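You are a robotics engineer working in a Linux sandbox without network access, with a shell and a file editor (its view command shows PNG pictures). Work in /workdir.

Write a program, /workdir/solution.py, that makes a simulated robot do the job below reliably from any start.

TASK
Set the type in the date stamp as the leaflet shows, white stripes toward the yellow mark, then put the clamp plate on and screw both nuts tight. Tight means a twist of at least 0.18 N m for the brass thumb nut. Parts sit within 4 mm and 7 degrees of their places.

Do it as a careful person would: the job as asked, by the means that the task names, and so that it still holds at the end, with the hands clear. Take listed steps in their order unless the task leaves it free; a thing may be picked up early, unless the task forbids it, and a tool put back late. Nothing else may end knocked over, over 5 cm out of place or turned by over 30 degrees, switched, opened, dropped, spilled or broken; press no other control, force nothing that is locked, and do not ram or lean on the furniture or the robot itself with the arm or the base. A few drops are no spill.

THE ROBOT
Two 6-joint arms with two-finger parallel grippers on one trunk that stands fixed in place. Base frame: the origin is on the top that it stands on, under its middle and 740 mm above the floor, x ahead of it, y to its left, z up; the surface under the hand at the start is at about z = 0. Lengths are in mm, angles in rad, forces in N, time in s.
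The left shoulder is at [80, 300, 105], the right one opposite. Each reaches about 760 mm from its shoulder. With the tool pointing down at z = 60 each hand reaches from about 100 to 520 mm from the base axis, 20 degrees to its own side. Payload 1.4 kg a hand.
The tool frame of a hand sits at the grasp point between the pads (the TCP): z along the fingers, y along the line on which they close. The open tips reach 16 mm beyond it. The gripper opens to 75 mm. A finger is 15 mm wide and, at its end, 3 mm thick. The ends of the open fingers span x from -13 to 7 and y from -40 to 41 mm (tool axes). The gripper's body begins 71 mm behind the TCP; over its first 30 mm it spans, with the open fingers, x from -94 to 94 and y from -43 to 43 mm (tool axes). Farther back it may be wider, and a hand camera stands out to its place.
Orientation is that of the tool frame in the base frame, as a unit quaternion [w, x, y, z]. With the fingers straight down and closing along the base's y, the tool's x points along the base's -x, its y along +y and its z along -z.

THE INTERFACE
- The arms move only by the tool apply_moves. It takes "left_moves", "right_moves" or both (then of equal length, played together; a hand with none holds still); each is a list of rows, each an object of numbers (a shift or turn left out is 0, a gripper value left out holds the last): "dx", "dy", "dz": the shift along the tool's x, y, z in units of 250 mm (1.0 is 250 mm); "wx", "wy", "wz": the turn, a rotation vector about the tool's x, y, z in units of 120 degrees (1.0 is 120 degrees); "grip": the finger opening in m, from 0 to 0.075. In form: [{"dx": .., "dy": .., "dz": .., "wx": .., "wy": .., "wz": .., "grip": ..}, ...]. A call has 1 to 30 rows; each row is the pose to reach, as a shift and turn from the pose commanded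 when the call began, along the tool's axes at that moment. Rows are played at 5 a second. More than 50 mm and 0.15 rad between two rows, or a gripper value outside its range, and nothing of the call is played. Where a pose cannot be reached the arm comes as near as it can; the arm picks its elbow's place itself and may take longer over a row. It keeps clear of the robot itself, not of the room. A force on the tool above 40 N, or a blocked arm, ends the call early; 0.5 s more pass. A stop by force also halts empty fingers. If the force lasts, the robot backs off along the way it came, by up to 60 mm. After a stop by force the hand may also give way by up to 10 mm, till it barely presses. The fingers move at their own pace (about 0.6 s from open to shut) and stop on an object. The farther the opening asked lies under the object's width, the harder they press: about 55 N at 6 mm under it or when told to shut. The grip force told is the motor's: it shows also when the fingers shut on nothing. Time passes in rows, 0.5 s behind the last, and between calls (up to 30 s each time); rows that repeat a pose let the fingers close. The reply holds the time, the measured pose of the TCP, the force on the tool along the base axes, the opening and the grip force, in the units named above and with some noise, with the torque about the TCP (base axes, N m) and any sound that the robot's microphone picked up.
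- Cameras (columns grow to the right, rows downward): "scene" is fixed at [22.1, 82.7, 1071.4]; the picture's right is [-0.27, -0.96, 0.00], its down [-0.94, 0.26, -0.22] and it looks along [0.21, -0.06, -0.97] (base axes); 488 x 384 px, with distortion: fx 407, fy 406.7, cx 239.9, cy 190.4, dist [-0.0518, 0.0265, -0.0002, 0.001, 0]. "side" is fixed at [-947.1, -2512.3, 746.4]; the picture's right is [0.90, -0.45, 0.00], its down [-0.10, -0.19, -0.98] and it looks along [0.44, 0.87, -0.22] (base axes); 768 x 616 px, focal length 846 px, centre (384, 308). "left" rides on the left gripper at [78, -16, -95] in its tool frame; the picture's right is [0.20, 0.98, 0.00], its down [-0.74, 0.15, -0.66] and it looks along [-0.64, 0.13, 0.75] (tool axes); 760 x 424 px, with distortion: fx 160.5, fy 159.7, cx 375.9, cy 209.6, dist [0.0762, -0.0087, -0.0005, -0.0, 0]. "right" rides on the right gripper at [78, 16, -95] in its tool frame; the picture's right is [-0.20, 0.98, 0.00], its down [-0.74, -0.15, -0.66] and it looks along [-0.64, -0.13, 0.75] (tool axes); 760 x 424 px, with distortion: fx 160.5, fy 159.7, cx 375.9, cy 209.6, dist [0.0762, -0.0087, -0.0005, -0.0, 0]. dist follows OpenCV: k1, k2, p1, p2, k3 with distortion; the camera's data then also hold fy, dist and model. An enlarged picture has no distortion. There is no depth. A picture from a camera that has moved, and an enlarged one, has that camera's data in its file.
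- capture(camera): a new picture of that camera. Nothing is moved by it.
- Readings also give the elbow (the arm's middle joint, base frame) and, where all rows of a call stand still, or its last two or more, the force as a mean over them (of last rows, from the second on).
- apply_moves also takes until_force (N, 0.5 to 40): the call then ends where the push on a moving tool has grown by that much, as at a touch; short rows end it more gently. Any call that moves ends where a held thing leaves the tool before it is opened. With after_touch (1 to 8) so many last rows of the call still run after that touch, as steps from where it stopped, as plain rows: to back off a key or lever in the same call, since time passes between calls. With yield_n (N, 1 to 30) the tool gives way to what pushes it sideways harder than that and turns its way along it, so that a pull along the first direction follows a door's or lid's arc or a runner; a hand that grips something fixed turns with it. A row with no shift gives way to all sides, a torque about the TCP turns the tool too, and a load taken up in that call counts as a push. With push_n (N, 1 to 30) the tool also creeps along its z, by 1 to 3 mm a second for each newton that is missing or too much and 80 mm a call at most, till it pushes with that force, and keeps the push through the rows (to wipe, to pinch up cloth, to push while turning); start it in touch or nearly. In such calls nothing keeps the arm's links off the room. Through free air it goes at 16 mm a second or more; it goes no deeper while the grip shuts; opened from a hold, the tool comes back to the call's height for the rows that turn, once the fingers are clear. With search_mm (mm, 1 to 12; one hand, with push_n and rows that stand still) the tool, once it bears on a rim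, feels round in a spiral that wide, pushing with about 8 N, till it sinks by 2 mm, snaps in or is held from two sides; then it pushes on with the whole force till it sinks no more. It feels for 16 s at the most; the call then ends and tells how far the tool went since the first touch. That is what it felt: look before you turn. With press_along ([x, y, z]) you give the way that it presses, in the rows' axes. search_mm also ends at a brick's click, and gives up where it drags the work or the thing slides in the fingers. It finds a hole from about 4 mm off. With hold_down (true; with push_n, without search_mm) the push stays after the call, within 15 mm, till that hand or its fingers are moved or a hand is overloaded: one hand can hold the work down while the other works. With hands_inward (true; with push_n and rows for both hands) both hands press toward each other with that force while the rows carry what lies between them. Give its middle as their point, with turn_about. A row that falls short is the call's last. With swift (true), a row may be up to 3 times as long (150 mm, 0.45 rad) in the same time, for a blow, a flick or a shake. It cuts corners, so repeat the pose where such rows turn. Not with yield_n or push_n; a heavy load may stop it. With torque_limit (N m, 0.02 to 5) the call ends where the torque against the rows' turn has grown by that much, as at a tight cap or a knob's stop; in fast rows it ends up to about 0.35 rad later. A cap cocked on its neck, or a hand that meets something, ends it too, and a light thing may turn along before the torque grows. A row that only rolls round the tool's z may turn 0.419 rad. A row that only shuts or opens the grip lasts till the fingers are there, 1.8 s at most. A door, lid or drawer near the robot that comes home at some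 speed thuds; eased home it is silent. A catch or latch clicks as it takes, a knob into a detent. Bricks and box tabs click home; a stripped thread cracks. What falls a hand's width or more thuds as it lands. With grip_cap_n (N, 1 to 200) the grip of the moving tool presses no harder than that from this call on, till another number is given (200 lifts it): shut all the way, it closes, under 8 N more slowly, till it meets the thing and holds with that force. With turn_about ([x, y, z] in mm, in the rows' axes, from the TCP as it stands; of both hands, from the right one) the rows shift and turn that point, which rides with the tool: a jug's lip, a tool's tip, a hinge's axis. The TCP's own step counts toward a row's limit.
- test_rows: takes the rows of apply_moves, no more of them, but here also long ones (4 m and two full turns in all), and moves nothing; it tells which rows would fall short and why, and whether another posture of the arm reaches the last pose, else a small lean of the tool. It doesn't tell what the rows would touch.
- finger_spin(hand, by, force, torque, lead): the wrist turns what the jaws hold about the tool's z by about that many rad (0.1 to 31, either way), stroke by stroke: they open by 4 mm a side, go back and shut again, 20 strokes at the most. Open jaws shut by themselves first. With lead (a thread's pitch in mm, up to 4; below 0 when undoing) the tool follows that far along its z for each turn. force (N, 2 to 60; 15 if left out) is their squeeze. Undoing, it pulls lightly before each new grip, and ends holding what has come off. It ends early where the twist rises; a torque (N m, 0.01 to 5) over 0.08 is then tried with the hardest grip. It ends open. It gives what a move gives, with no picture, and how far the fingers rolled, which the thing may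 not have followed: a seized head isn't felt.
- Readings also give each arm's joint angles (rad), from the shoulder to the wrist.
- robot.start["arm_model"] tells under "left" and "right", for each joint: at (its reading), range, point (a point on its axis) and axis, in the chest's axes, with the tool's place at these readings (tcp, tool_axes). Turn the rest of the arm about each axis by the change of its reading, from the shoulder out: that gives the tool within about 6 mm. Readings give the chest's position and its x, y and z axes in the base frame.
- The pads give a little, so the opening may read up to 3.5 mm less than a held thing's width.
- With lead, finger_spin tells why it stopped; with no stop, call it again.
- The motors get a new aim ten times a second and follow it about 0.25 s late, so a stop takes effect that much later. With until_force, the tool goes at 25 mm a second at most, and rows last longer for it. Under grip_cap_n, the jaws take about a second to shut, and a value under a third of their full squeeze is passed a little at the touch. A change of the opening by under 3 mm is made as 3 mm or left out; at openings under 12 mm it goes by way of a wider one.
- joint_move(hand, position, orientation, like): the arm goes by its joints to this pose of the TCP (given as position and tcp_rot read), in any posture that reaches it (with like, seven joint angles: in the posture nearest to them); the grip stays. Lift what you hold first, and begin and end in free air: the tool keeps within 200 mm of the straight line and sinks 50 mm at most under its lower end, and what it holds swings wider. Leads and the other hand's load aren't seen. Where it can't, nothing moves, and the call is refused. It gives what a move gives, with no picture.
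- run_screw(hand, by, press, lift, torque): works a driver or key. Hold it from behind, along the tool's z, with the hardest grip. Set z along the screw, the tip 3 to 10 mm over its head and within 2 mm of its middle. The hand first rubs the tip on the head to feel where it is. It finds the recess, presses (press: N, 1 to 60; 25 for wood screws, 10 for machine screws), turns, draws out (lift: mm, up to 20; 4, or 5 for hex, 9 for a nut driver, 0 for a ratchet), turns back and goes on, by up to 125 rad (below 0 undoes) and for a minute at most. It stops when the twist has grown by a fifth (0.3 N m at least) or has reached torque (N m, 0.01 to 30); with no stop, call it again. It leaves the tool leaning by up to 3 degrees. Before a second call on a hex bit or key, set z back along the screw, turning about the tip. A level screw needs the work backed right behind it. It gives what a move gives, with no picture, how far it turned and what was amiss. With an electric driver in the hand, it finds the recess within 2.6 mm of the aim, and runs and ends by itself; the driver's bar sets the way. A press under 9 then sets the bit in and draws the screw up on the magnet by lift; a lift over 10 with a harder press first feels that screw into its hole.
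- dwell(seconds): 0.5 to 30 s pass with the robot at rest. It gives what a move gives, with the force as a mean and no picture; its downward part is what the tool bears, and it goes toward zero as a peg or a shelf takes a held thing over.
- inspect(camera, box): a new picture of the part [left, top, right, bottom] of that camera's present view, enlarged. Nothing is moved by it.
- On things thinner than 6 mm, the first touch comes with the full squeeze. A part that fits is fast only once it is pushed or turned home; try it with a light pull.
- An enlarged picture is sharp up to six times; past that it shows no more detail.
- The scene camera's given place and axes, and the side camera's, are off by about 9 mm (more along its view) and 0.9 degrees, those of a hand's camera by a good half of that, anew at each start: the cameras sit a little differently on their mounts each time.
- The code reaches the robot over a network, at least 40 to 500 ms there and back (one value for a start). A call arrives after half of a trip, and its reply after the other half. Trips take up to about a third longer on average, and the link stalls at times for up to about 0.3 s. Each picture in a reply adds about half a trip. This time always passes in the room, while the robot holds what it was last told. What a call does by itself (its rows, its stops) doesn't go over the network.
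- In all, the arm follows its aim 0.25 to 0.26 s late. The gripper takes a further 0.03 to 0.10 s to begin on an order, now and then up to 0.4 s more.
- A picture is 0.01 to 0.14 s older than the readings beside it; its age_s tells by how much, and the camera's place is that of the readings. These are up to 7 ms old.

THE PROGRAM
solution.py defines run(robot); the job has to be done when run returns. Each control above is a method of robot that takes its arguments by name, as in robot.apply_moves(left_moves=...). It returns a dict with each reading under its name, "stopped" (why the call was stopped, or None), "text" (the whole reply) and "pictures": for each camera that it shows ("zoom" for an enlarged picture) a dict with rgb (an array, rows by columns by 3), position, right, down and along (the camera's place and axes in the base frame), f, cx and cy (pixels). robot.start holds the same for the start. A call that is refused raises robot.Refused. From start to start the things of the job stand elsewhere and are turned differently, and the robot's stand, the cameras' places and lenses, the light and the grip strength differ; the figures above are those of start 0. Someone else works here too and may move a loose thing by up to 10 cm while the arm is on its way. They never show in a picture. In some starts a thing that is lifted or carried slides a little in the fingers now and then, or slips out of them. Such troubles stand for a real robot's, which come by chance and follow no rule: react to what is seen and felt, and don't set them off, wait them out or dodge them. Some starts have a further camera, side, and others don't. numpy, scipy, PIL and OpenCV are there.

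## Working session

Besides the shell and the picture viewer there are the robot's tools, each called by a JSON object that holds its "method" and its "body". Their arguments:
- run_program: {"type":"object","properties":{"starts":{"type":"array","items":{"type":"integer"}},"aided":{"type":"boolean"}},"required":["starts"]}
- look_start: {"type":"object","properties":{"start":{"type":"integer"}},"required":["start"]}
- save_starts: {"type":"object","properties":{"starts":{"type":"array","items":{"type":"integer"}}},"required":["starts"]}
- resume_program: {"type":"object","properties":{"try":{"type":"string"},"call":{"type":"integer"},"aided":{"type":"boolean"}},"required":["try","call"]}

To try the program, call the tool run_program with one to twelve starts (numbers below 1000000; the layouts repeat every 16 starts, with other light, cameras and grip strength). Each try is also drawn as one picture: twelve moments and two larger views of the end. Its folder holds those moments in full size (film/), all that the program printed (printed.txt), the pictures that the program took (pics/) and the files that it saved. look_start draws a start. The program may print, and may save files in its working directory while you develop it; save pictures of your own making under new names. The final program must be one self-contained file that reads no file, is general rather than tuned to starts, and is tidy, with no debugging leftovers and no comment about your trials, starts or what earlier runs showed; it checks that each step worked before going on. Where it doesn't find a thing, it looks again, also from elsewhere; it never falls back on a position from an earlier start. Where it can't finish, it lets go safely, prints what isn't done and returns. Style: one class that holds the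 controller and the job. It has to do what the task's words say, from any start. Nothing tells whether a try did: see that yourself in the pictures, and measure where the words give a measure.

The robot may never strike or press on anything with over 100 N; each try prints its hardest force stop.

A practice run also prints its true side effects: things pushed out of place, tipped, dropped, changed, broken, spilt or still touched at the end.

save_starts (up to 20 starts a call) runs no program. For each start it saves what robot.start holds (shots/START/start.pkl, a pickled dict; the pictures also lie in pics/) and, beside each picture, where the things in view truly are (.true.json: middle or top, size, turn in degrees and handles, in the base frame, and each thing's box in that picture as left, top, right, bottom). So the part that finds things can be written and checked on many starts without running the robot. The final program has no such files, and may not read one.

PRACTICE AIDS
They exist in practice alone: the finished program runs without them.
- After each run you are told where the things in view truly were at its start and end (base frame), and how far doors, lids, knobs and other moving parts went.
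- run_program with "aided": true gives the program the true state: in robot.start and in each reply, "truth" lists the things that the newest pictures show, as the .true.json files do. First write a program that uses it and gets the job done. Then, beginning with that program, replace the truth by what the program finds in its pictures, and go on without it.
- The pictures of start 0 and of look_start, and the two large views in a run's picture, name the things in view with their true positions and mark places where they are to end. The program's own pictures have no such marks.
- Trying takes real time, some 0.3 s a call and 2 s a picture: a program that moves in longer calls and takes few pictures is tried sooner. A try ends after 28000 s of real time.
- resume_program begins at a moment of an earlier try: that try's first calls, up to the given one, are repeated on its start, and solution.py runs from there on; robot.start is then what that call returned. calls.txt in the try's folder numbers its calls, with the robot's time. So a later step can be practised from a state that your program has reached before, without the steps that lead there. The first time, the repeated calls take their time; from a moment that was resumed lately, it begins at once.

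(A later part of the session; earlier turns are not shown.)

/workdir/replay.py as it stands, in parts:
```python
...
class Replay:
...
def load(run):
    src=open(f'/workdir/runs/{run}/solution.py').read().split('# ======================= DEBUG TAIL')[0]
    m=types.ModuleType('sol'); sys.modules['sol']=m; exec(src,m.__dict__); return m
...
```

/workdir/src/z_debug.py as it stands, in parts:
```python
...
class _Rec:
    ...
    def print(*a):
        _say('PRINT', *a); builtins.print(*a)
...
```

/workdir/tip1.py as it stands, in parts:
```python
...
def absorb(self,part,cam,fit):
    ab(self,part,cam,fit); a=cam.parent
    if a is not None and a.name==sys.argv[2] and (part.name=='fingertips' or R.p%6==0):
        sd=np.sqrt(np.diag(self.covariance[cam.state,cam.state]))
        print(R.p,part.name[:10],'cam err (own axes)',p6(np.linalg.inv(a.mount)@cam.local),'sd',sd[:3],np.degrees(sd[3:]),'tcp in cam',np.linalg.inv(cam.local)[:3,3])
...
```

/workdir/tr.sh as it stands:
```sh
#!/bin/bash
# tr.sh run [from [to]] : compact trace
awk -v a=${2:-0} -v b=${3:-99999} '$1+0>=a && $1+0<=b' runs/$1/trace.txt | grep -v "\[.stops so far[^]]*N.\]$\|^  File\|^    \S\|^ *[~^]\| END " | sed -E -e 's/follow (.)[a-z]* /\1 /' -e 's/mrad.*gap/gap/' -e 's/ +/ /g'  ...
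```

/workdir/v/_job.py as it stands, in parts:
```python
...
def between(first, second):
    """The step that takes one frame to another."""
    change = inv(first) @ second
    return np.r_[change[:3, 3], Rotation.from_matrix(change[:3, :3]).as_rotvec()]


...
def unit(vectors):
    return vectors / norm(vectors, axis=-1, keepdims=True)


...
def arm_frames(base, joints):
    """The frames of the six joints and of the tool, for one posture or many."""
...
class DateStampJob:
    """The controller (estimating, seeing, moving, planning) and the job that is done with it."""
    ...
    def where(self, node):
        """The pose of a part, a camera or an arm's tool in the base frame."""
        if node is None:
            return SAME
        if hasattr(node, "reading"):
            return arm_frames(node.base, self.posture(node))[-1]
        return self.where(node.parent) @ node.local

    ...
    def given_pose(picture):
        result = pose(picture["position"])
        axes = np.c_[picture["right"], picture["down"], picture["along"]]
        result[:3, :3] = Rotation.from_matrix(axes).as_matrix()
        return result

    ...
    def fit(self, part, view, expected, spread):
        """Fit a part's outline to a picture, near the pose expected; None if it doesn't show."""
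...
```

```bash
cd /workdir; cat > tip2.py <<'EOF'
import sys; from replay import *
run=sys.argv[1]; J=load(run); R=Replay(run); j=J.DateStampJob(R); C=J.DateStampJob; ab=C.absorb; ph=C.photo
np.set_printoptions(precision=2,suppress=True,linewidth=200)
V={}
def photo(self,name,*a,**k):
    arm=self.cameras[name].parent; r0=arm and arm.reading.copy()
    V['v']=ph(self,name,*a,**k)
    V['d']=arm and J.between(J.arm_frames(arm.base,r0)[-1],J.arm_frames(arm.base,arm.reading)[-1])[:3]
    return V['v']
def absorb(self,part,cam,fit):
    ab(self,part,cam,fit); a=cam.parent
    if a is not None and part.name!='fingertips' and hasattr(fit,'support') and R.p>=int(sys.argv[2]) and R.p<=int(sys.argv[3]):
        st=self.random.bit_generator.state; view=V['v']; seen=np.linalg.inv(self.where(cam))@self.where(part); ray=np.r_[J.unit(np.linalg.inv(seen)[:3,3]),0,0,0]
        f=self.fit(part,view,seen,np.diag(np.repeat([1,0.01],3)**2)+100*np.outer(ray,ray)); self.random.bit_generator.state=st
        if f: d=J.between(seen,f.seen); print(R.p,a.name,part.name[:10].ljust(10),'held' if part.parent is a else '    ','dist %.0f'%np.linalg.norm(seen[:3,3]),'nearer by %.1f'%(d[:3]@ray[:3]),'sup %.2f/%.2f'%(fit.support,f.support),np.degrees(d[3:]),'moved',V['d'],'drift',np.degrees(a.drift))
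C.absorb=absorb; C.photo=photo
try: j.run()
except End as e: print(e)
EOF
python3 tip2.py 061_start176 56 104 2>&1 | grep -v Trouble | cut -c1-180;  python3 tip2.py 061_start176 151 159 2>&1 | grep -v Trouble | cut -c1-180
```

```text
56 right nut 1           dist 256 nearer by -0.8 sup 0.86/0.86 [0.22 0.14 0.  ] moved [0.01 0.   0.01] drift [ 0.68 -0.18  0.04  0.47  0.63  0.41]
57 right red day bl      dist 185 nearer by 0.5 sup 1.00/1.00 [-0.38 -0.    0.05] moved [-3.52 -1.26  4.56] drift [ 0.35  0.04  0.08 -0.07  0.18  0.19]
58 right red day bl      dist 314 nearer by -0.6 sup 0.91/0.91 [0.12 0.09 0.03] moved [-3.69 -0.66  4.31] drift [ 0.21 -0.02 -0.08 -0.05  0.59  0.25]
59 right red day bl      dist 190 nearer by 2.7 sup 0.97/0.97 [ 0.34 -0.65 -0.13] moved [-3.51 -0.97  4.51] drift [ 0.01  0.2   0.14 -0.16  0.21 -0.18]
60 right red day bl      dist 179 nearer by -1.3 sup 0.95/0.95 [-0.27  0.19  0.01] moved [-3.35 -0.65  4.7 ] drift [-0.13  0.    0.12 -0.05  0.17 -0.27]
61 right red day bl held dist 158 nearer by 0.9 sup 0.94/0.94 [0.16 0.28 0.16] moved [-3.53 -0.51  4.72] drift [-0.14 -0.01  0.11 -0.04  0.19 -0.27]
62 right red day bl held dist 158 nearer by 0.5 sup 0.96/0.97 [ 0.11 -0.06  0.03] moved [-4.39 -0.79  3.88] drift [-0.01 -0.    0.01 -0.    0.02 -0.02]
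63 right red day bl      dist 192 nearer by -0.1 sup 0.99/0.99 [0.16 0.13 0.02] moved [-4.06 -0.92  4.16] drift [ 0.01  0.27  0.48  0.06 -0.34  0.01]
64 right red day bl      dist 181 nearer by -0.2 sup 0.99/0.99 [0.09 0.09 0.03] moved [-3.67 -0.52  4.11] drift [-0.    0.29  0.54  0.09 -0.37 -0.01]
65 right red day bl held dist 160 nearer by 0.5 sup 0.94/0.94 [ 0.16 -0.2   0.05] moved [-4.   -1.12  4.2 ] drift [-0.01  0.26  0.49  0.09 -0.33 -0.01]
66 right holder          dist 211 nearer by 0.1 sup 0.96/0.97 [ 0.04 -0.17  0.03] moved [-3.43 -0.56  4.45] drift [ 0.33  0.1  -0.29 -0.37  0.35 -0.09]
67 right red day bl held dist 159 nearer by 0.4 sup 0.95/0.95 [ 0.05 -0.18  0.05] moved [0.01 0.   0.01] drift [ 0.33  0.1  -0.29 -0.37  0.35 -0.09]
68 right holder          dist 180 nearer by 0.2 sup 0.95/0.97 [ 0.16 -0.24  0.09] moved [-3.48 -0.67  4.4 ] drift [ 0.25  0.25 -0.32 -0.28  0.38  0.05]
69 right holder          dist 206 nearer by 0.2 sup 1.00/1.00 [ 0.15  0.03 -0.01] moved [-4.   -0.34  4.48] drift [ 0.25  0.33 -0.3  -0.37  0.33  0.01]
70 right red day bl      dist 189 nearer by 0.5 sup 0.98/0.95 [-0.17 -0.06 -0.06] moved [-0.02  0.01 -0.01] drift [ 0.29  0.35 -0.28 -0.38  0.32  0.02]
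71 left red month       dist 192 nearer by 0.4 sup 0.89/0.90 [-0.03 -0.22 -0.08] moved [-0.22 -0.65 -0.7 ] drift [-0.06  0.22 -0.13 -0.55  0.12 -0.06]
72 left red month       dist 193 nearer by 0.1 sup 0.86/0.86 [-0.07 -0.16 -0.02] moved [ 0.16  0.38 -1.1 ] drift [-0.36  0.39 -0.11 -0.52  0.12 -0.11]
73 left red month       dist 182 nearer by -0.0 sup 0.86/0.86 [-0.03 -0.16 -0.02] moved [ 0.38  0.37 -0.13] drift [-0.34  0.38 -0.09 -0.42  0.13 -0.11]
74 left red month  held dist 160 nearer by -0.1 sup 0.92/0.92 [-0.02 -0.03  0.03] moved [-0.05  1.26 -0.03] drift [-0.31  0.35 -0.08 -0.38  0.11 -0.1 ]
75 left holder          dist 225 nearer by 0.2 sup 1.00/0.99 [-0.12 -0.11  0.02] moved [-0.47  0.36  0.15] drift [-0.07  0.45  0.07 -0.24  0.08  0.15]
76 left red month  held dist 160 nearer by 0.2 sup 0.91/0.91 [0.02 0.01 0.04] moved [-0.12 -0.05 -0.01] drift [-0.07  0.45  0.07 -0.24  0.08  0.15]
77 left holder          dist 195 nearer by 0.1 sup 1.00/1.00 [-0.12 -0.1   0.  ] moved [-0.4   0.31 -0.19] drift [-0.19  0.45  0.01 -0.25 -0.04  0.06]
78 left holder          dist 218 nearer by 0.1 sup 1.00/1.00 [-0.06 -0.07  0.01] moved [-0.29  0.11 -0.11] drift [-0.18  0.44  0.08 -0.27 -0.06  0.12]
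79 left red month       dist 194 nearer by -0.2 sup 0.96/0.96 [-0.11 -0.03 -0.03] moved [-0.1  -0.01 -0.  ] drift [-0.18  0.45  0.1  -0.25 -0.06  0.12]
80 right red year b      dist 196 nearer by -0.3 sup 0.90/0.90 [-0.02 -0.07  0.05] moved [-3.77 -0.68  4.33] drift [0.58 0.16 0.06 0.1  0.39 0.09]
81 right red year b      dist 180 nearer by -0.2 sup 0.89/0.89 [-0.   -0.07  0.05] moved [-3.84 -0.62  4.48] drift [0.58 0.11 0.11 0.12 0.38 0.18]
82 right red year b held dist 157 nearer by 1.5 sup 0.92/0.92 [ 0.22  0.01 -0.13] moved [-3.82 -0.81  4.26] drift [0.54 0.1  0.1  0.11 0.37 0.17]
83 right red year b held dist 156 nearer by 0.7 sup 0.92/0.94 [ 0.13 -0.02 -0.04] moved [-3.46 -0.52  4.73] drift [0.13 0.02 0.03 0.03 0.09 0.04]
84 left red year b      dist 200 nearer by -0.2 sup 1.00/1.00 [ 0.04 -0.03 -0.02] moved [0.21 0.75 0.04] drift [-0.09  0.08 -0.13 -0.05 -0.05  0.03]
85 left red year b      dist 181 nearer by 0.1 sup 0.99/0.99 [ 0.02 -0.01 -0.04] moved [-0.12  0.13  0.16] drift [-0.07  0.14 -0.11 -0.08 -0.04  0.01]
86 left red year b held dist 161 nearer by -0.2 sup 0.94/0.94 [ 0.06 -0.02  0.05] moved [-0.26  0.07  0.12] drift [-0.07  0.13 -0.1  -0.07 -0.03  0.  ]
87 left holder          dist 200 nearer by -0.1 sup 0.80/0.81 [-0.05  0.3  -0.08] moved [ 0.52 -0.45  0.31] drift [ 0.06  0.31  0.09 -0.11  0.1   0.03]
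88 left red year b held dist 161 nearer by -0.1 sup 0.94/0.94 [0.11 0.   0.04] moved [-0.15  0.06  0.06] drift [ 0.06  0.31  0.09 -0.11  0.1   0.03]
89 left holder          dist 175 nearer by -0.0 sup 0.83/0.84 [-0.06  0.22 -0.08] moved [ 0.13 -0.71  0.43] drift [-0.18  0.34  0.04 -0.16  0.09  0.  ]
90 left holder          dist 197 nearer by -0.1 sup 0.86/0.86 [-0.09  0.15 -0.05] moved [ 0.78 -0.35  0.05] drift [-0.22  0.46  0.08 -0.21  0.09 -0.02]
91 left red year b      dist 193 nearer by -0.6 sup 0.93/0.93 [ 0.14 -0.01 -0.04] moved [ 0.11  0.03 -0.1 ] drift [-0.24  0.44  0.06 -0.2   0.09 -0.02]
92 left red word b      dist 197 nearer by 0.1 sup 0.98/0.97 [-0.03  0.17  0.03] moved [-0.24  0.32  0.14] drift [-0.1   0.11 -0.17 -0.3  -0.07  0.07]
93 left red word b      dist 184 nearer by -0.0 sup 0.97/0.97 [ 0.01  0.17 -0.  ] moved [-0.29  0.11 -0.35] drift [-0.11  0.06 -0.23 -0.3  -0.14  0.06]
94 left red word b held dist 160 nearer by -0.0 sup 0.95/0.95 [0.03 0.02 0.04] moved [-0.59  0.2   0.  ] drift [-0.1   0.05 -0.22 -0.28 -0.14  0.06]
95 left holder          dist 240 nearer by 0.1 sup 0.82/0.81 [-0.22  0.21 -0.07] moved [ 0.21 -0.33 -0.14] drift [ 0.09  0.52 -0.02 -0.2   0.01 -0.04]
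96 left red word b held dist 160 nearer by 0.1 sup 0.97/0.97 [ 0.07 -0.01  0.13] moved [0. 0. 0.] drift [ 0.09  0.52 -0.02 -0.2   0.01 -0.04]
97 left holder          dist 211 nearer by 0.0 sup 0.89/0.92 [-0.33  0.25 -0.07] moved [ 0.21 -0.5  -0.03] drift [ 0.08  0.59 -0.01 -0.2   0.14 -0.13]
98 left holder          dist 234 nearer by -0.1 sup 0.88/0.87 [-0.11 -0.07  0.06] moved [ 0.45 -0.57  0.15] drift [ 0.04  0.47 -0.06 -0.03  0.    0.1 ]
99 left red word b      dist 194 nearer by 0.2 sup 0.89/0.89 [-0.06 -0.02  0.  ] moved [-0.01  0.12  0.01] drift [ 0.03  0.47 -0.05 -0.02  0.01  0.1 ]
100 right blue day b      dist 193 nearer by -0.1 sup 0.97/0.98 [ 0.22  0.07 -0.07] moved [-3.42  0.06  4.58] drift [ 0.17  0.18 -0.07 -0.04 -0.26  0.  ]
101 right blue day b      dist 181 nearer by -0.2 sup 0.92/0.91 [ 0.18  0.06 -0.03] moved [-3.89 -0.69  4.58] drift [ 0.19  0.22 -0.08  0.   -0.33 -0.01]
102 left blue day b      dist 200 nearer by -0.2 sup 0.99/0.99 [-0.01 -0.04 -0.03] moved [ 0.46 -0.2   0.09] drift [ 0.06  0.05 -0.03  0.15  0.02  0.03]
103 left blue day b      dist 183 nearer by 0.0 sup 0.98/0.98 [-0.    0.01 -0.04] moved [ 0.56 -0.23  0.24] drift [ 0.05  0.05 -0.04  0.14  0.02  0.03]
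104 left blue day b held dist 159 nearer by 0.1 sup 0.90/0.90 [0.09 0.09 0.  ] moved [ 0.27 -0.25 -0.07] drift [ 0.04  0.05 -0.04  0.13  0.01  0.02]
diverged at 611: inspect vs apply_moves
152 right clamp plat      dist 184 nearer by -0.0 sup 0.81/0.80 [ 0.01 -0.03 -0.02] moved [-3.99 -0.53  4.2 ] drift [-0.62  0.38 -0.06 -0.25 -0.58 -0.44]
153 right clamp plat      dist 167 nearer by -0.2 sup 0.71/0.71 [ 0.    0.04 -0.03] moved [-4.06 -0.62  4.31] drift [-0.67  0.32 -0.06 -0.13 -0.68 -0.54]
154 right clamp plat held dist 148 nearer by 0.5 sup 0.75/0.74 [0.2  0.09 0.  ] moved [-3.73 -0.61  4.5 ] drift [-0.64  0.3  -0.06 -0.12 -0.65 -0.51]
155 right holder          dist 206 nearer by -0.1 sup 0.99/0.99 [ 0.01 -0.08 -0.01] moved [-3.79 -0.25  4.32] drift [-0.02  0.02  0.03  0.09 -0.03 -0.12]
156 right clamp plat held dist 148 nearer by 0.1 sup 0.77/0.77 [0.14 0.04 0.  ] moved [0.11 0.   0.01] drift [-0.02  0.02  0.03  0.09 -0.03 -0.12]
157 right holder          dist 192 nearer by 0.1 sup 0.98/0.98 [-0.06  0.22  0.01] moved [-3.74 -0.62  3.96] drift [ 0.    0.06  0.18 -0.1  -0.07 -0.12]
158 right holder          dist 205 nearer by 0.7 sup 1.00/0.99 [ 0.02 -0.38  0.01] moved [-3.59 -0.65  4.44] drift [ 0.2   0.1   0.04 -0.14  0.07 -0.12]
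159 right clamp plat held dist 148 nearer by 0.1 sup 0.78/0.78 [ 0.13 -0.01 -0.04] moved [ 0.01 -0.01  0.01] drift [ 0.2   0.1   0.04 -0.14  0.07 -0.12]
diverged at 611: inspect vs apply_moves
```

```bash
cd /workdir; cat > mnt.py <<'EOF'
from off import *
import glob
J=load('abcd'); np.set_printoptions(precision=2,suppress=True,linewidth=200)
class R: pass
rows=[]
for f in glob.glob('shots/*/start.pkl'):
    r=R(); r.start=pickle.load(open(f,'rb')); j=J.DateStampJob(r)
    for a in j.arms:
        m=np.linalg.inv(J.arm_frames(a.base,a.reading)[-1])@j.given_pose(j.lenses[a.name]); d=J.between(a.mount,m)
        rows.append((f.split('/')[1],a.name,np.r_[d[:3],np.degrees(d[3:])]))
A=np.array([r[2] for r in rows]); print(len(A),'sd',A.std(0),'mean',A.mean(0),'max',abs(A).max(0))
for r in rows:
    if abs(r[2][:3]).max()>0.45: print(r)
EOF
python3 mnt.py; W=150 ./tr.sh 061_start176 636 690 | cut -c1-150 | grep -v "recover"
```

```text
120 sd [0.29 0.28 0.57 0.07 0.08 0.07] mean [-0.02 -0.08  0.05  0.    0.    0.  ] max [0.6  1.63 5.76 0.16 0.2  0.16]
('158', 'right', array([-0.54,  0.08, -0.18,  0.05,  0.07, -0.01]))
('138', 'left', array([-0.56, -0.23,  0.26, -0.03, -0.02,  0.05]))
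('176', 'right', array([ 0.02,  0.02,  5.76, -0.05,  0.13,  0.08]))
('175', 'left', array([ 0.31, -0.53, -0.29, -0.04, -0.03, -0.03]))
('175', 'right', array([-0.38, -0.64, -0.14, -0.06,  0.01, -0.07]))
('162', 'left', array([ 0.52, -0.09, -0.01,  0.15, -0.06, -0.12]))
('8', 'left', array([ 0.49, -0.  ,  0.08, -0.02, -0.11,  0.  ]))
('160', 'left', array([-0.44, -0.38, -0.51,  0.07,  0.08,  0.14]))
('132', 'left', array([ 0.55, -0.3 ,  0.03, -0.05, -0.03, -0.03]))
('147', 'left', array([-0.47, -0.17, -0.1 , -0.02, -0.1 ,  0.04]))
('147', 'right', array([ 0.13,  0.45,  0.14, -0.02, -0.04, -0.03]))
('145', 'right', array([ 0.04, -1.63, -0.08, -0.01, -0.02, -0.1 ]))
('13', 'right', array([ 0.54, -0.54, -0.22,  0.04, -0.04,  0.02]))
('180', 'left', array([ 0.09,  0.25,  0.49, -0.05, -0.08,  0.1 ]))
('157', 'right', array([ 0.2 , -0.11,  0.86,  0.1 , -0.01,  0.11]))
('164', 'left', array([ 0.49,  0.06,  0.06, -0.05, -0.04,  0.05]))
('139', 'left', array([-0.55, -0.29, -0.3 , -0.11,  0.03,  0.09]))
('148', 'left', array([ 0.3 , -0.54, -0.5 , -0.14,  0.02, -0.01]))
('7', 'left', array([ 0.01, -0.48, -0.26, -0.05, -0.11, -0.01]))
('0', 'right', array([-0.59, -0.27, -0.01,  0.08,  0.14, -0.07]))
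('183', 'left', array([-0.2 , -0.46, -0.35,  0.02, -0.1 ,  0.02]))
('141', 'right', array([ 0.55,  0.15,  0.37,  0.12, -0.02, -0.09]))
('146', 'right', array([ 0.04,  0.52,  0.2 , -0.02,  0.04, -0.08]))
('155', 'right', array([ 0.52,  0.28,  0.03, -0.03, -0.14, -0.14]))
('179', 'left', array([-0.47, -0.1 , -0.17, -0.01, -0.08, -0.01]))
('179', 'right', array([-0.16,  0.56,  0.1 , -0.01, -0.03, -0.07]))
('1', 'left', array([-0.52, -0.01, -0.16, -0.04, -0.06,  0.02]))
('140', 'left', array([-0.6 ,  0.32,  0.16,  0.07,  0.03,  0.16]))
('153', 'left', array([ 0.02, -0.7 , -0.23, -0.  , -0.05,  0.13]))
 637 p189 809.4 r [ 120.2 -126.5 65.2] err [0.8 0.9 3.5] gap 24.0 F [3.2, 2.1, 2.9] M 0.04
 637 p189 809.4 miss nut 1 [ 1.05 0.93 8.57 0.69 -0.33 -0.16]
 638 p189 814.5 r [ 123.7 -120.9 65.6] err [2. 2.7 2.1] gap 24.0 F [1.0, -5.0, -0.1] M 0.08
 639 p189 817.8 r [ 128.4 -124.7 65.2] err [4.1 0.2 1.9] gap 24.0 F [-0.4, 3.1, 1.5] M 0.12
 639 p189 817.8 TURN False 27 twist 0.12 [0.1, 0.08, 0.12] z 17.8
 640 p189 818.6 r [ 128.6 -126.5 65.4] err [ 0.2 -1.8 -5.7] gap 24.0 F [-3.6, 0.2, -9.2] M -0.03
 641 p189 819.5 r [ 128.4 -125.3 65.1] err [ 0. -0.6 -0.1] gap 24.0 F [-0.2, 1.7, -0.8] M 0.02
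 642 p189 820.5 grip right 38 38.1
 643 p189 822.0 r [ 130.3 -124. 105.7] err [ 0.7 -0.1 0.3] gap 38.1 F [0.7, 0.2, -2.5] M 0.02
 644 p190 822.0 fit clamp plate right sup 0.98 share 0.71 surp 6.2 [ 4. 0.3 0.1 0.3 0.1 -0. ]
 644 p190 822.0 holder right True [ 226.6 -112.5 0.5 -0.3 0.2 8.1]
 645 p191 822.0 fit nut 1 right sup 0.88 share 1.00 surp 8.6 [-2.2 -1.2 0.7 -0.1 -0.1 0. ]
 645 p191 822.0 look right nut 1 True [-102.8 -0.3 43.7 0. 0. 141.9] facing 0
 645 p191 822.0 > tighten nut 1
 647 p191 831.0 r [ 125. -125.3 100.4] err [-0.8 2. -0.2] gap 38.1 F [-2.7, -0.6, 1.1] M -0.07
 648 p192 831.0 fit clamp plate right sup 0.91 share 0.47 surp 0.8 [-0.5 0.5 -1.2 -0.1 0.2 -0.1]
 648 p192 831.0 holder right True [ 227.2 -112.3 0.5 -0.3 0.2 8.2]
 649 p193 831.0 fit nut 1 right sup 0.41 share 1.00 surp 1.7 [ 0.2 1.5 0.2 0.1 -0. 0.2]
 649 p193 831.0 look right nut 1 False [-102.8 -0.3 43.7 0. 0. 141.9] facing 0
 649 p193 831.0 PRINT Trouble: nut 1 isn't seen on its stud.
 649 p193 831.0 > tighten nut 1
 650 p193 832.8 r [ 125.9 -124.6 101.7] err [0.2 2.4 1.1] gap 38.1 F [-0.6, -0.1, 0.1] M -0.04
 651 p194 832.8 fit clamp plate right sup 0.86 share 0.47 surp 0.2 [ 0.5 -0.1 -0.2 -0. 0. -0. ]
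 651 p194 832.8 holder right True [ 227.5 -112.3 0.5 -0.3 0.2 8.2]
 652 p195 832.8 fit nut 1 right sup 0.36 share 1.00 surp 2.4 [ 0.8 1.3 0.5 -0. -0. 0.1]
 652 p195 832.8 look right nut 1 False [-102.8 -0.3 43.7 0. 0. 141.9] facing 0
 652 p195 832.8 PRINT Trouble: nut 1 isn't seen on its stud.
 652 p195 832.8 > tighten nut 1
 653 p195 834.4 r [ 126. -124.3 101. ] err [-0. 2.6 0.4] gap 38.1 F [-1.4, -1.2, -1.3] M -0.01
 654 p196 834.4 fit clamp plate right sup 0.90 share 0.47 surp 0.3 [-0.1 -0.1 0.3 0. 0. -0. ]
 654 p196 834.4 holder right True [ 227.4 -112.4 0.5 -0.3 0.2 8.2]
 655 p197 834.4 fit nut 1 right sup 0.38 share 1.00 surp 1.8 [ 0.1 1.5 0.1 -0. -0. 0.3]
 655 p197 834.4 look right nut 1 False [-102.8 -0.3 43.7 0. 0. 141.9] facing 0
 655 p197 834.4 PRINT Trouble: nut 1 isn't seen on its stud.
 655 p197 834.4 > search
 655 p197 834.4 > discover scene
 660 p202 834.4 > park left 0
 660 p202 834.4 > park right 0
 662 p202 843.1 r [ 274. -299.7 179.5] err [ 0.2 0.3 -0.1] gap 38.1 F [-4.2, 1.4, -4.1] M 0.02
 662 p202 843.1 > discover scene
 664 p204 843.1 fit nut 1 scene None
 664 p204 843.1 fit nut 1 scene sup 0.81 share 1.00 surp 3.8 [ 0.6 -1.4 12.5 8.3 5. -0.1]
 664 p204 843.1 fit nut 1 scene sup 0.83 share 1.00 surp 1.5 [ 0.2 -1.3 5.5 -0.1 6.8 0.4]
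 664 p204 843.1 identify brass [ 129. -114. 12.] nut 1 [ 124.6 -125.9 55.6 5.1 -6.8 141.3] 0
 664 p204 843.1 identify brass [ 204. -145. 12.] None None None
 664 p204 843.1 > visit
 665 p204 845.6 l [240. 185.4 140.2] err [-1.2 0.9 0.8] gap 72.5 F [-0.1, 0.7, -0.3] M 0.01
 666 p205 845.6 fit nut 1 left sup 0.89 share 1.00 surp 4.8 [ 0.3 18.8 11.8 -1. 0.4 0. ]
 666 p205 845.6 fit nut 1 left sup 0.49 share 0.21 surp 3.1 [-3.1 -0.9 -7.6 7.5 6.2 0.1]
 666 p205 845.6 identify brass [ 114. -210. 12.] nut 1 [ 124.7 -126. 47.5 0.5 0.6 141.6] 0
 666 p205 845.6 look left nut 1 True [ 124.7 -126. 47.5 0.5 0.6 141.6] facing 0
 666 p205 845.6 plan nut 1 ('right', array([ -0. , 0. , 19. , 68.9, 166.3, -0. ]), 26)
 666 p205 845.6 > pick nut 1
 667 p205 849.8 r [ 124.1 -127.2 109.8] err [-1.1 -1.6 1.3] gap 41.9 F [1.0, -0.3, 0.0] M 0.0
 668 p206 849.8 fit nut 1 right sup 0.90 share 1.00 surp 1.9 [ 0.1 6.9 12.7 -1.3 0.4 -0. ]
 668 p206 849.8 fit nut 1 right sup 0.90 share 1.00 surp 0.3 [-0.2 -2.6 -4.8 -0.7 0.2 -0. ]
 668 p206 849.8 fit nut 1 right sup 0.47 share 1.00 surp 0.1 [ 1.2 0.5 -2.2 -1.2 0.5 0. ]
 668 p206 849.8 identify brass [ 123. -100. 12.] nut 1 [ 123.2 -124.4 45.2 -0.1 -0.6 141.6] 0
 668 p206 849.8 look right nut 1 True [ 123.2 -124.4 45.2 -0.1 -0.6 141.6] facing 0
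 669 p206 851.3 r [ 122.8 -125.7 92. ] err [-0.2 -0.9 0.8] gap 41.9 F [2.8, 3.1, 1.6] M 0.05
 670 p207 851.3 fit nut 1 right sup 0.90 share 1.00 surp 2.3 [ 5.6 -6.1 13.1 1. -0.1 -0. ]
 670 p207 851.3 fit nut 1 right sup 0.88 share 1.00 surp 0.3 [-1.6 2.4 -4.4 0.6 -0.5 -0. ]
 670 p207 851.3 fit nut 1 right sup 0.64 share 1.00 surp 0.0 [-0.3 0.2 0.6 -0.2 -0.5 0. ]
 670 p207 851.3 identify brass [126. -97. 12.] nut 1 [ 123.7 -123.4 45.4 -0.7 -0.6 141.6] 0
 670 p207 851.3 look right nut 1 True [ 123.7 -123.4 45.4 -0.7 -0.6 141.6] facing 0
 672 p207 853.4 settle right [-0.3 -0.5 0.6] [-0.4 0.1 0.3] lag [-3. -8. 9. 7. 7. -5.]
 673 p207 854.5 r [ 122.7 -124.7 72.4] err [-0.7 -1.2 -0.9] gap 41.9 F [0.6, 0.5, 2.7] M 0.07
 674 p207 855.6 r [ 123.3 -123.7 64.3] err [-0.2 -0.2 -0.1] gap 41.9 F [-0.3, -2.0, 0.9] M 0.01
 674 p207 855.6 settle right [-0.2 -0.2 -0.1] [ 0. 0.2 -0.1] lag [ 2. -8. -9. 6. -5. 4.]
 675 p207 856.7 grip right 0 24.8
 676 p207 857.7 r [ 123. -124.8 64.6] err [-0.4 -1.3 -7.8] gap 24.8 F [0.7, -3.8, -10.4] M -0.08
 677 p207 859.0 r [ 114.8 -120.3 91.8] err [ -8.2 3.3 -14.6] gap 25.0 F [2.2, -1.2, -14.7] M 0.03
 678 p208 859.0 fit nut 1 right sup 0.87 share 0.77 surp 4.5 [-1.9 0.7 0.6 -0.1 -1. 0. ]
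 678 p208 859.0 hold [ 1.8 -0.4 17.7 -68.8 -165.6 0.5]
 678 p208 859.0 plan nut 1 {'seated': np.True_, 'place': array([-104., 0., 38., 0., 0., 150.])}
 678 p208 859.0 > start_nut right
 679 p208 863.1 r [ 114.5 -134.6 88.6] err [ -8.8 -5.8 -12. ] gap 24.3 F [2.2, 3.8, -7.2] M -0.12
 680 p209 863.1 fit clamp plate right sup 0.49 share 0.43 surp 0.5 [ 0.8 1.6 1.5 0.3 -0.1 0. ]
 680 p209 863.1 holder right False [ 227.4 -112.6 0.5 -0.3 0.2 8.2]
 681 p210 863.1 fit clamp plate right sup 0.50 share 0.43 surp 0.6 [-0.4 1.4 1.6 0.3 -0.1 0. ]
 681 p210 863.1 holder right False [ 227.4 -112.6 0.5 -0.3 0.2 8.2]
 682 p210 864.5 r [ 114.4 -134. 88.9] err [-9.2 -5.7 -9.7] gap 24.3 F [-0.5, -2.2, -10.3] M -0.02
 683 p211 864.5 fit clamp plate right sup 0.50 share 0.43 surp 0.6 [ 0.7 1.4 2. 0.3 -0.1 -0. ]
 683 p211 864.5 holder right False [ 227.4 -112.6 0.5 -0.3 0.2 8.2]
 684 p212 864.5 fit clamp plate right sup 0.50 share 0.43 surp 0.6 [ 0.5 1.3 2.1 0.4 -0.1 -0.1]
 684 p212 864.5 holder right False [ 227.4 -112.6 0.5 -0.3 0.2 8.2]
 684 p212 864.5 PRINT Trouble: the holder isn't where it was.
 685 p212 866.0 r [ 112.6 -134.4 88.3] err [ 2.8 -0.1 -1.7] gap 24.3 F [5.3, 1.1, -5.8] M 0.01
 685 p212 866.0 > search
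 685 p212 866.0 > discover scene
 686 p213 866.0 fit clamp plate scene sup 0.95 share 0.54 surp 4.3 [-11. 4. 0.3 0.1 0. 0. ]
 686 p213 866.0 holder scene True [ 216.1 -110.1 0.5 -0.3 0.2 8.2]
 687 p214 866.0 plan nut 1 {'seated': np.True_, 'place': array([104., 0., 38., 0., 0., 15.])}
 687 p214 866.0 > start_nut right
 688 p214 868.5 r [ 290.3 -103.8 87.6] err [-26.7 -8.4 -12.2] gap 24.3 F [-9.4, -4.7, -6.8] M -0.06
 689 p215 868.5 fit clamp plate right sup 0.22 share 0.62 surp 2.5 [ 2.6 2.2 1.2 0.5 -0.7 0.4]
 689 p215 868.5 holder right False [ 216.1 -110.1 0.5 -0.3 0.2 8.2]
 690 p216 868.5 fit clamp plate right sup 0.21 share 0.64 surp 1.6 [ 2.1 2.3 1.7 0.4 -0.4 0.4]
 690 p216 868.5 holder right False [ 216.1 -110.1 0.5 -0.3 0.2 8.2]
```

```bash
cd /workdir; W=170 ./tr.sh 061_start172 | grep -E "PRINT|INSTALL (nut|clamp)|REPLY|REFUSED|> (pick|shove|set_down|start_nut|tighten|lay_aside|shift)| plan " | cut -c1-170 | sed -n '/INSTALL clamp/,$p' | head -90
```

```text
 296 p133 357.2 INSTALL clamp plate call 296 offsets [array([-1.8, -0.1, -0.6, -2.5, -0.7, -0.2]), array([-2.9, 0.2, 0.3, 2.7, -0.1, 0.1])]
 296 p133 357.2 plan clamp plate ('right', array([ -0. , -0. , 17.5, 0. , 180. , 0. ]), 58)
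 296 p133 357.2 > pick clamp plate
 308 p136 375.0 plan clamp plate {'seated': np.True_, 'place': array([ 0., 0., 30., 0., 0., 180.])}
 321 p140 395.7 INSTALL nut 1 call 321 offsets [array([-1.8, -0.1, -0.6, -2.5, -0.7, -0.2]), array([-2.9, 0.2, 0.3, 2.7, -0.1, 0.1])]
 321 p140 395.7 > shift_holder
 321 p140 395.7 plan nut 1 ('right', array([ -0. , 0. , 19. , 68.9, 166.3, -0. ]), 26)
 321 p140 395.7 > pick nut 1
 331 p143 408.1 plan nut 1 {'seated': np.True_, 'place': array([-104., 0., 38., -0., -0., -135.])}
 331 p143 408.1 > start_nut right
 348 p149 436.0 > tighten nut 1
 419 p159 634.7 REPLY apply_moves ['stopped in row 11 (right hand): the torque grew by the amount asked; the commanded pose is now the measured one']
 429 p161 643.6 INSTALL nut 2 call 429 offsets [array([-1.8, -0.1, -0.5, -2.5, -0.7, -0.2]), array([-2.8, 0.1, 0.3, 2.6, -0.1, 0.2])]
 429 p161 643.6 plan nut 2 ('left', array([ -2.5, 0. , 18.7, 0. , 168. , 0. ]), 26)
 429 p161 643.6 > pick nut 2
 441 p164 662.1 plan nut 2 {'seated': np.True_, 'place': array([104., 0., 38., 0., 0., 75.])}
 441 p164 662.1 > start_nut left
 443 p164 669.1 REPLY apply_moves ['heard: thud, thud', 'stopped in row 15 (left hand): the held thing left the tool; the commanded pose is now the measured one']
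 443 p164 669.1 PRINT Trouble: the left arm stopped short.
 486 p198 700.3 plan nut 2 None
 486 p198 700.3 > shove nut 2
 516 p217 735.5 plan nut 2 None
 516 p217 735.5 > shove nut 2
 546 p236 774.2 plan nut 2 None
 546 p236 774.2 > shove nut 2
 576 p255 809.8 plan nut 2 None
 576 p255 809.8 > shove nut 2
 607 p274 852.0 plan nut 2 None
 607 p274 852.0 > shove nut 2
 637 p293 891.5 plan nut 2 None
 637 p293 891.5 > shove nut 2
 668 p312 932.6 plan nut 2 None
 668 p312 932.6 > shove nut 2
 698 p331 966.8 plan nut 2 None
 698 p331 966.8 > shove nut 2
 738 p358 1011.0 plan nut 2 None
 738 p358 1011.0 > shove nut 2
 770 p377 1057.8 plan nut 2 None
 770 p377 1057.8 > shove nut 2
 810 p404 1103.4 plan nut 2 None
 810 p404 1103.4 > shove nut 2
 850 p431 1150.0 plan nut 2 None
 850 p431 1150.0 > shove nut 2
 891 p458 1203.9 plan nut 2 ('right', array([ -1.2, -2.2, 18.7, -150.1, -86.6, -15.8]), 26)
 891 p458 1203.9 > pick nut 2
 894 p458 1216.4 REPLY apply_moves ["right hand out of reach, approached as far as the arm can: row 22 (row 22: the arm would meet the robot's body; short by 9.0 mm and 0
 895 p458 1217.5 PRINT Trouble: the right arm stopped short.
 897 p458 1219.6 plan nut 2 ('left', array([ -0. , -0. , 19. , -46.6, 173.9, 0. ]), 26)
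 897 p458 1219.6 > pick nut 2
 901 p459 1233.5 PRINT Trouble: the nut 2 has been moved.
 903 p459 1236.7 plan nut 2 None
 903 p459 1236.7 > shove nut 2
 942 p486 1277.0 plan nut 2 None
 942 p486 1277.0 > shove nut 2
 945 p486 1296.7 REPLY apply_moves ["right hand out of reach, approached as far as the arm can: row 22 (row 22: the arm would meet the robot's body; short by 10.0 mm and 
 946 p486 1297.8 PRINT Trouble: the right arm stopped short.
 946 p486 1297.8 plan nut 2 None
 946 p486 1297.8 > shove nut 2
 987 p513 1349.3 plan nut 2 None
 987 p513 1349.3 > shove nut 2
 995 p514 1375.7 REPLY apply_moves ["right hand out of reach, approached as far as the arm can: row 9 (row 9: the arm would meet the robot's body; short by 7.0 mm and 0.0
 996 p514 1376.7 PRINT Trouble: the right arm stopped short.
1030 p540 1407.0 plan nut 2 None
1030 p540 1407.0 > shove nut 2
1076 p567 1465.8 plan nut 2 None
1076 p567 1465.8 > shove nut 2
1121 p594 1531.0 plan nut 2 None
1121 p594 1531.0 > shove nut 2
1165 p621 1590.3 plan nut 2 None
1165 p621 1590.3 > shove nut 2
1173 p622 1616.2 PRINT Giving up: the nut 2 isn't in its place.
1176 p622 1624.7 PRINT Not done: nut 2.
```

```bash
cd /workdir; W=150 ./tr.sh 061_start172 429 446 | cut -c1-150; W=170 ./tr.sh 061_start172 446 1176 | grep -E "look .* nut 2|identify brass.*nut 2|> shove|PRINT" | cut -c1-130 | head -70
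```

```text
 429 p161 643.6 fit nut 1 right sup 0.84 share 1.00 surp 0.2 [ 0. 0.4 -0.2 -0. -0. -0.1]
 429 p161 643.6 look right nut 1 True [-104.3 -0.3 38.2 -0. -0. 38.1] facing 0
 429 p161 643.6 INSTALL nut 2 call 429 offsets [array([-1.8, -0.1, -0.5, -2.5, -0.7, -0.2]), array([-2.8, 0.1, 0.3, 2.6, -0.1, 0.2])]
 429 p161 643.6 plan nut 2 ('left', array([ -2.5, 0. , 18.7, 0. , 168. , 0. ]), 26)
 429 p161 643.6 > pick nut 2
 429 p161 643.6 > park right
 430 p161 650.2 r [ 274.5 -300.7 180.1] err [ 0.7 -0.7 0.6] gap 38.2 F [-2.2, 0.0, -5.1] M 0.04
 431 p161 652.1 l [399.2 318.3 62.1] err [1.8 4. 2.2] gap 42.1 F [-5.7, -1.5, -1.1] M 0.06
 432 p162 652.1 fit nut 2 left sup 0.85 share 1.00 surp 0.1 [ 0.3 0.1 -0.4 -0.1 0.2 0. ]
 432 p162 652.1 fit nut 2 left sup 0.57 share 1.00 surp 0.8 [ 2.3 0.4 -3.1 0.1 0.1 -0. ]
 432 p162 652.1 fit nut 2 left sup 0.63 share 1.00 surp 0.6 [ 1.7 0.4 0.4 0.7 -0.3 0. ]
 432 p162 652.1 identify brass [402. 311. 12.] nut 2 [408.3 314. 0.1 -0. 0. -0. ] 0
 432 p162 652.1 look left nut 2 True [408.3 314. 0.1 -0. 0. -0. ] facing 0
 433 p162 654.0 l [400.7 314. 46.8] err [0.5 0. 1.6] gap 42.1 F [-2.2, 0.4, 0.8] M -0.01
 434 p163 654.0 fit nut 2 left sup 0.86 share 1.00 surp 0.0 [0.1 0.2 0.3 0.1 0. 0. ]
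 434 p163 654.0 fit nut 2 left sup 0.57 share 1.00 surp 2.1 [-3.4 -0.5 -3.9 -0. 0.1 0. ]
 434 p163 654.0 fit nut 2 left sup 0.62 share 1.00 surp 2.2 [ 1.3 -0.8 1. -5.2 0.3 0. ]
 434 p163 654.0 identify brass [404. 313. 12.] nut 2 [408.3 314. 0.2 -0. 0. -0. ] 0
 434 p163 654.0 look left nut 2 True [408.3 314. 0.2 -0. 0. -0. ] facing 0
 435 p163 655.7 settle left [0.5 0.4 0.5] [-0. 0.1 -0.1] lag [ 6. -12. -13. 12. -0. 6.]
 436 p163 656.9 l [405. 313.9 30.4] err [ 1. -0.1 2.7] gap 42.1 F [2.2, 0.7, 2.2] M 0.0
 437 p163 658.3 l [406.4 313.7 20.8] err [ 0.6 -0.3 2. ] gap 42.1 F [-0.1, -0.1, 1.5] M 0.0
 437 p163 658.3 settle left [1. 0.2 1.8] [-0. -0. -0.1] lag [ 5. -10. -20. 21. -1. 6.]
 438 p163 659.5 grip left 0 24.6
 439 p163 660.7 l [404.4 314.1 26.7] err [-1. 0.1 -0.2] gap 24.6 F [4.1, 0.9, -1.9] M 0.01
 440 p163 662.1 l [398.1 313.2 59.2] err [ 0.2 -0.8 -0.8] gap 24.6 F [-1.7, -0.2, -3.8] M -0.01
 441 p164 662.1 fit nut 2 left sup 0.97 share 0.76 surp 0.0 [-0.2 0.1 -0.1 -0. 0.1 -0. ]
 441 p164 662.1 hold [ -1.1 -0.1 19.9 0.2 167.8 0. ]
 441 p164 662.1 plan nut 2 {'seated': np.True_, 'place': array([104., 0., 38., 0., 0., 75.])}
 441 p164 662.1 > start_nut left
 441 p164 662.1 > park right
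 442 p164 664.8 r [ 218. -153. 181.4] err [1.5 1.2 1.9] gap 38.2 F [-1.1, -1.7, -2.4] M -0.04
 443 p164 669.1 REPLY apply_moves ['heard: thud, thud', 'stopped in row 15 (left hand): the held thing left the tool; the commanded pose is now the me
 443 p164 669.1 PRINT Trouble: the left arm stopped short.
 443 p164 669.1 > recover left
 444 p164 670.1 > recover right
 444 p164 670.1 > search
 444 p164 670.1 > discover scene
 486 p198 700.3 identify brass [224. 226. 12.] nut 2 [ 228.5 248.4 14. -0.2 -180. 0.1] 0
 486 p198 700.3 > shove nut 2
 488 p199 712.3 identify brass [220. 241. 12.] nut 2 [ 222.9 244.9 14. -0.2 -180. 0.2] 0
 488 p199 712.3 look left nut 2 True [ 222.9 244.9 14. -0.2 -180. 0.2] facing 0
 516 p217 735.5 identify brass [208. 206. 12.] nut 2 [210.6 204.9 14. 0.2 180. 0. ] 0
 516 p217 735.5 > shove nut 2
 518 p218 750.8 identify brass [208. 204. 12.] nut 2 [209.2 207. 14. 0.2 180. -0. ] 0
 518 p218 750.8 look left nut 2 True [209.2 207. 14. 0.2 180. -0. ] facing 0
 546 p236 774.2 identify brass [202. 169. 12.] nut 2 [205.1 167. 14. 0.2 180. 0. ] 0
 546 p236 774.2 > shove nut 2
 548 p237 787.5 identify brass [202. 169. 12.] nut 2 [204.9 168.3 13.9 0.2 180. -0. ] 0
 548 p237 787.5 look left nut 2 True [204.9 168.3 13.9 0.2 180. -0. ] facing 0
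 576 p255 809.8 identify brass [163. 176. 12.] nut 2 [164.4 174.1 14.1 0.2 180. 0.1] 0
 576 p255 809.8 > shove nut 2
 578 p256 825.5 identify brass [166. 176. 12.] nut 2 [163.2 174.1 14.1 0.2 180. 0.1] 0
 578 p256 825.5 look left nut 2 True [163.2 174.1 14.1 0.2 180. 0.1] facing 0
 607 p274 852.0 identify brass [200. 189. 12.] nut 2 [203. 187.5 14. 0.2 180. 0. ] 0
 607 p274 852.0 > shove nut 2
 609 p275 867.9 identify brass [201. 187. 12.] nut 2 [201.5 189.5 14. 0.2 180. -0. ] 0
 609 p275 867.9 look left nut 2 True [201.5 189.5 14. 0.2 180. -0. ] facing 0
 637 p293 891.5 identify brass [193. 151. 12.] nut 2 [194.5 149.8 14.1 0.2 180. 0. ] 0
 637 p293 891.5 > shove nut 2
 639 p294 906.0 identify brass [196. 151. 12.] nut 2 [194.4 148.7 14. 0.2 180. 0. ] 0
 639 p294 906.0 look left nut 2 True [194.4 148.7 14. 0.2 180. 0. ] facing 0
 668 p312 932.6 identify brass [228. 165. 12.] nut 2 [229.5 164. 14.1 0.2 180. 0.1] 0
 668 p312 932.6 > shove nut 2
 670 p313 944.9 identify brass [228. 165. 12.] nut 2 [230.2 164.3 14. 0.2 180. 0.1] 0
 670 p313 944.9 look left nut 2 True [230.2 164.3 14. 0.2 180. 0.1] facing 0
 698 p331 966.8 identify brass [192. 177. 12.] nut 2 [194.5 174.8 13.9 0.2 180. 0. ] 0
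 698 p331 966.8 > shove nut 2
 700 p332 979.2 identify brass [192. 175. 12.] nut 2 [194.5 175.5 13.9 0.2 180. -0. ] 0
 700 p332 979.2 look left nut 2 True [194.5 175.5 13.9 0.2 180. -0. ] facing 0
 738 p358 1011.0 identify brass [155. 177. 12.] nut 2 [ 158.2 193. 14. -0.2 -180. 0. ] 0
 738 p358 1011.0 > shove nut 2
 741 p359 1029.5 identify brass [156. 183. 12.] nut 2 [ 154.4 187.9 14.3 -0.2 -179.9 0.1] 0
 741 p359 1029.5 look left nut 2 True [ 154.4 187.9 14.3 -0.2 -179.9 0.1] facing 0
 770 p377 1057.8 identify brass [193. 183. 12.] nut 2 [195.9 181.1 14. 0.2 180. 0. ] 0
 770 p377 1057.8 > shove nut 2
 772 p378 1071.5 identify brass [193. 181. 12.] nut 2 [ 195.7 182. 13.9 -0.2 -180. -0. ] 0
 772 p378 1071.5 look left nut 2 True [ 195.7 182. 13.9 -0.2 -180. -0. ] facing 0
 810 p404 1103.4 identify brass [156. 170. 12.] nut 2 [ 159. 184.7 14. -0.2 -180. 0. ] 0
 810 p404 1103.4 > shove nut 2
 812 p405 1116.4 identify brass [153. 174. 12.] nut 2 [ 155.6 177.4 14. -0.2 -179.9 0.3] 0
 812 p405 1116.4 look left nut 2 True [ 155.6 177.4 14. -0.2 -179.9 0.3] facing 0
 850 p431 1150.0 identify brass [125. 140. 12.] nut 2 [ 127.1 154.2 14. -0.2 -180. 0.1] 0
 850 p431 1150.0 > shove nut 2
 853 p432 1167.9 identify brass [126. 148. 12.] nut 2 [ 125. 147.5 13.9 -0.2 -180. 0.3] 0
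 853 p432 1167.9 look left nut 2 True [ 125. 147.5 13.9 -0.2 -180. 0.3] facing 0
 891 p458 1203.9 identify brass [147. 174. 12.] nut 2 [148.4 187.1 -0. -0. -0. -45.1] 0
 895 p458 1217.5 PRINT Trouble: the right arm stopped short.
 901 p459 1233.5 identify brass [141. 181. 12.] nut 2 [ 146.4 180.3 13.9 68.9 -166.3 0. ] 0
 901 p459 1233.5 look left nut 2 True [ 146.4 180.3 13.9 68.9 -166.3 0. ] facing 0
 901 p459 1233.5 PRINT Trouble: the nut 2 has been moved.
 903 p459 1236.7 > shove nut 2
 905 p460 1246.1 identify brass [144. 180. 12.] nut 2 [ 146.3 181.3 13.9 68.9 -166.3 0. ] 0
 905 p460 1246.1 look left nut 2 True [ 146.3 181.3 13.9 68.9 -166.3 0. ] facing 0
 942 p486 1277.0 identify brass [111. 155. 12.] nut 2 [111. 168.3 14. -68.9 166.3 -0.1] 0
 942 p486 1277.0 > shove nut 2
 946 p486 1297.8 PRINT Trouble: the right arm stopped short.
 946 p486 1297.8 > shove nut 2
 950 p487 1318.1 identify brass [107. 159. 12.] nut 2 [ 108.9 163.9 14.2 68.9 -166.3 0.1] 0
 950 p487 1318.1 look left nut 2 True [ 108.9 163.9 14.2 68.9 -166.3 0.1] facing 0
 987 p513 1349.3 identify brass [ 74. 142. 12.] nut 2 [ 73.5 156.1 14. 68.9 -166.3 0.1] 0
 987 p513 1349.3 > shove nut 2
 990 p514 1367.5 identify brass [ 73. 151. 12.] nut 2 [ 72.3 151.5 14.1 68.9 -166.2 0.2] 0
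 990 p514 1367.5 look right nut 2 True [ 72.3 151.5 14.1 68.9 -166.2 0.2] facing 0
 996 p514 1376.7 PRINT Trouble: the right arm stopped short.
1030 p540 1407.0 identify brass [ 97. 146. 12.] nut 2 [ 97.1 160.6 14. 68.9 -166.3 0.1] 0
1030 p540 1407.0 > shove nut 2
1034 p541 1423.4 identify brass [ 97. 153. 12.] nut 2 [ 97.9 154.6 14.2 68.9 -166.2 0.3] 0
```

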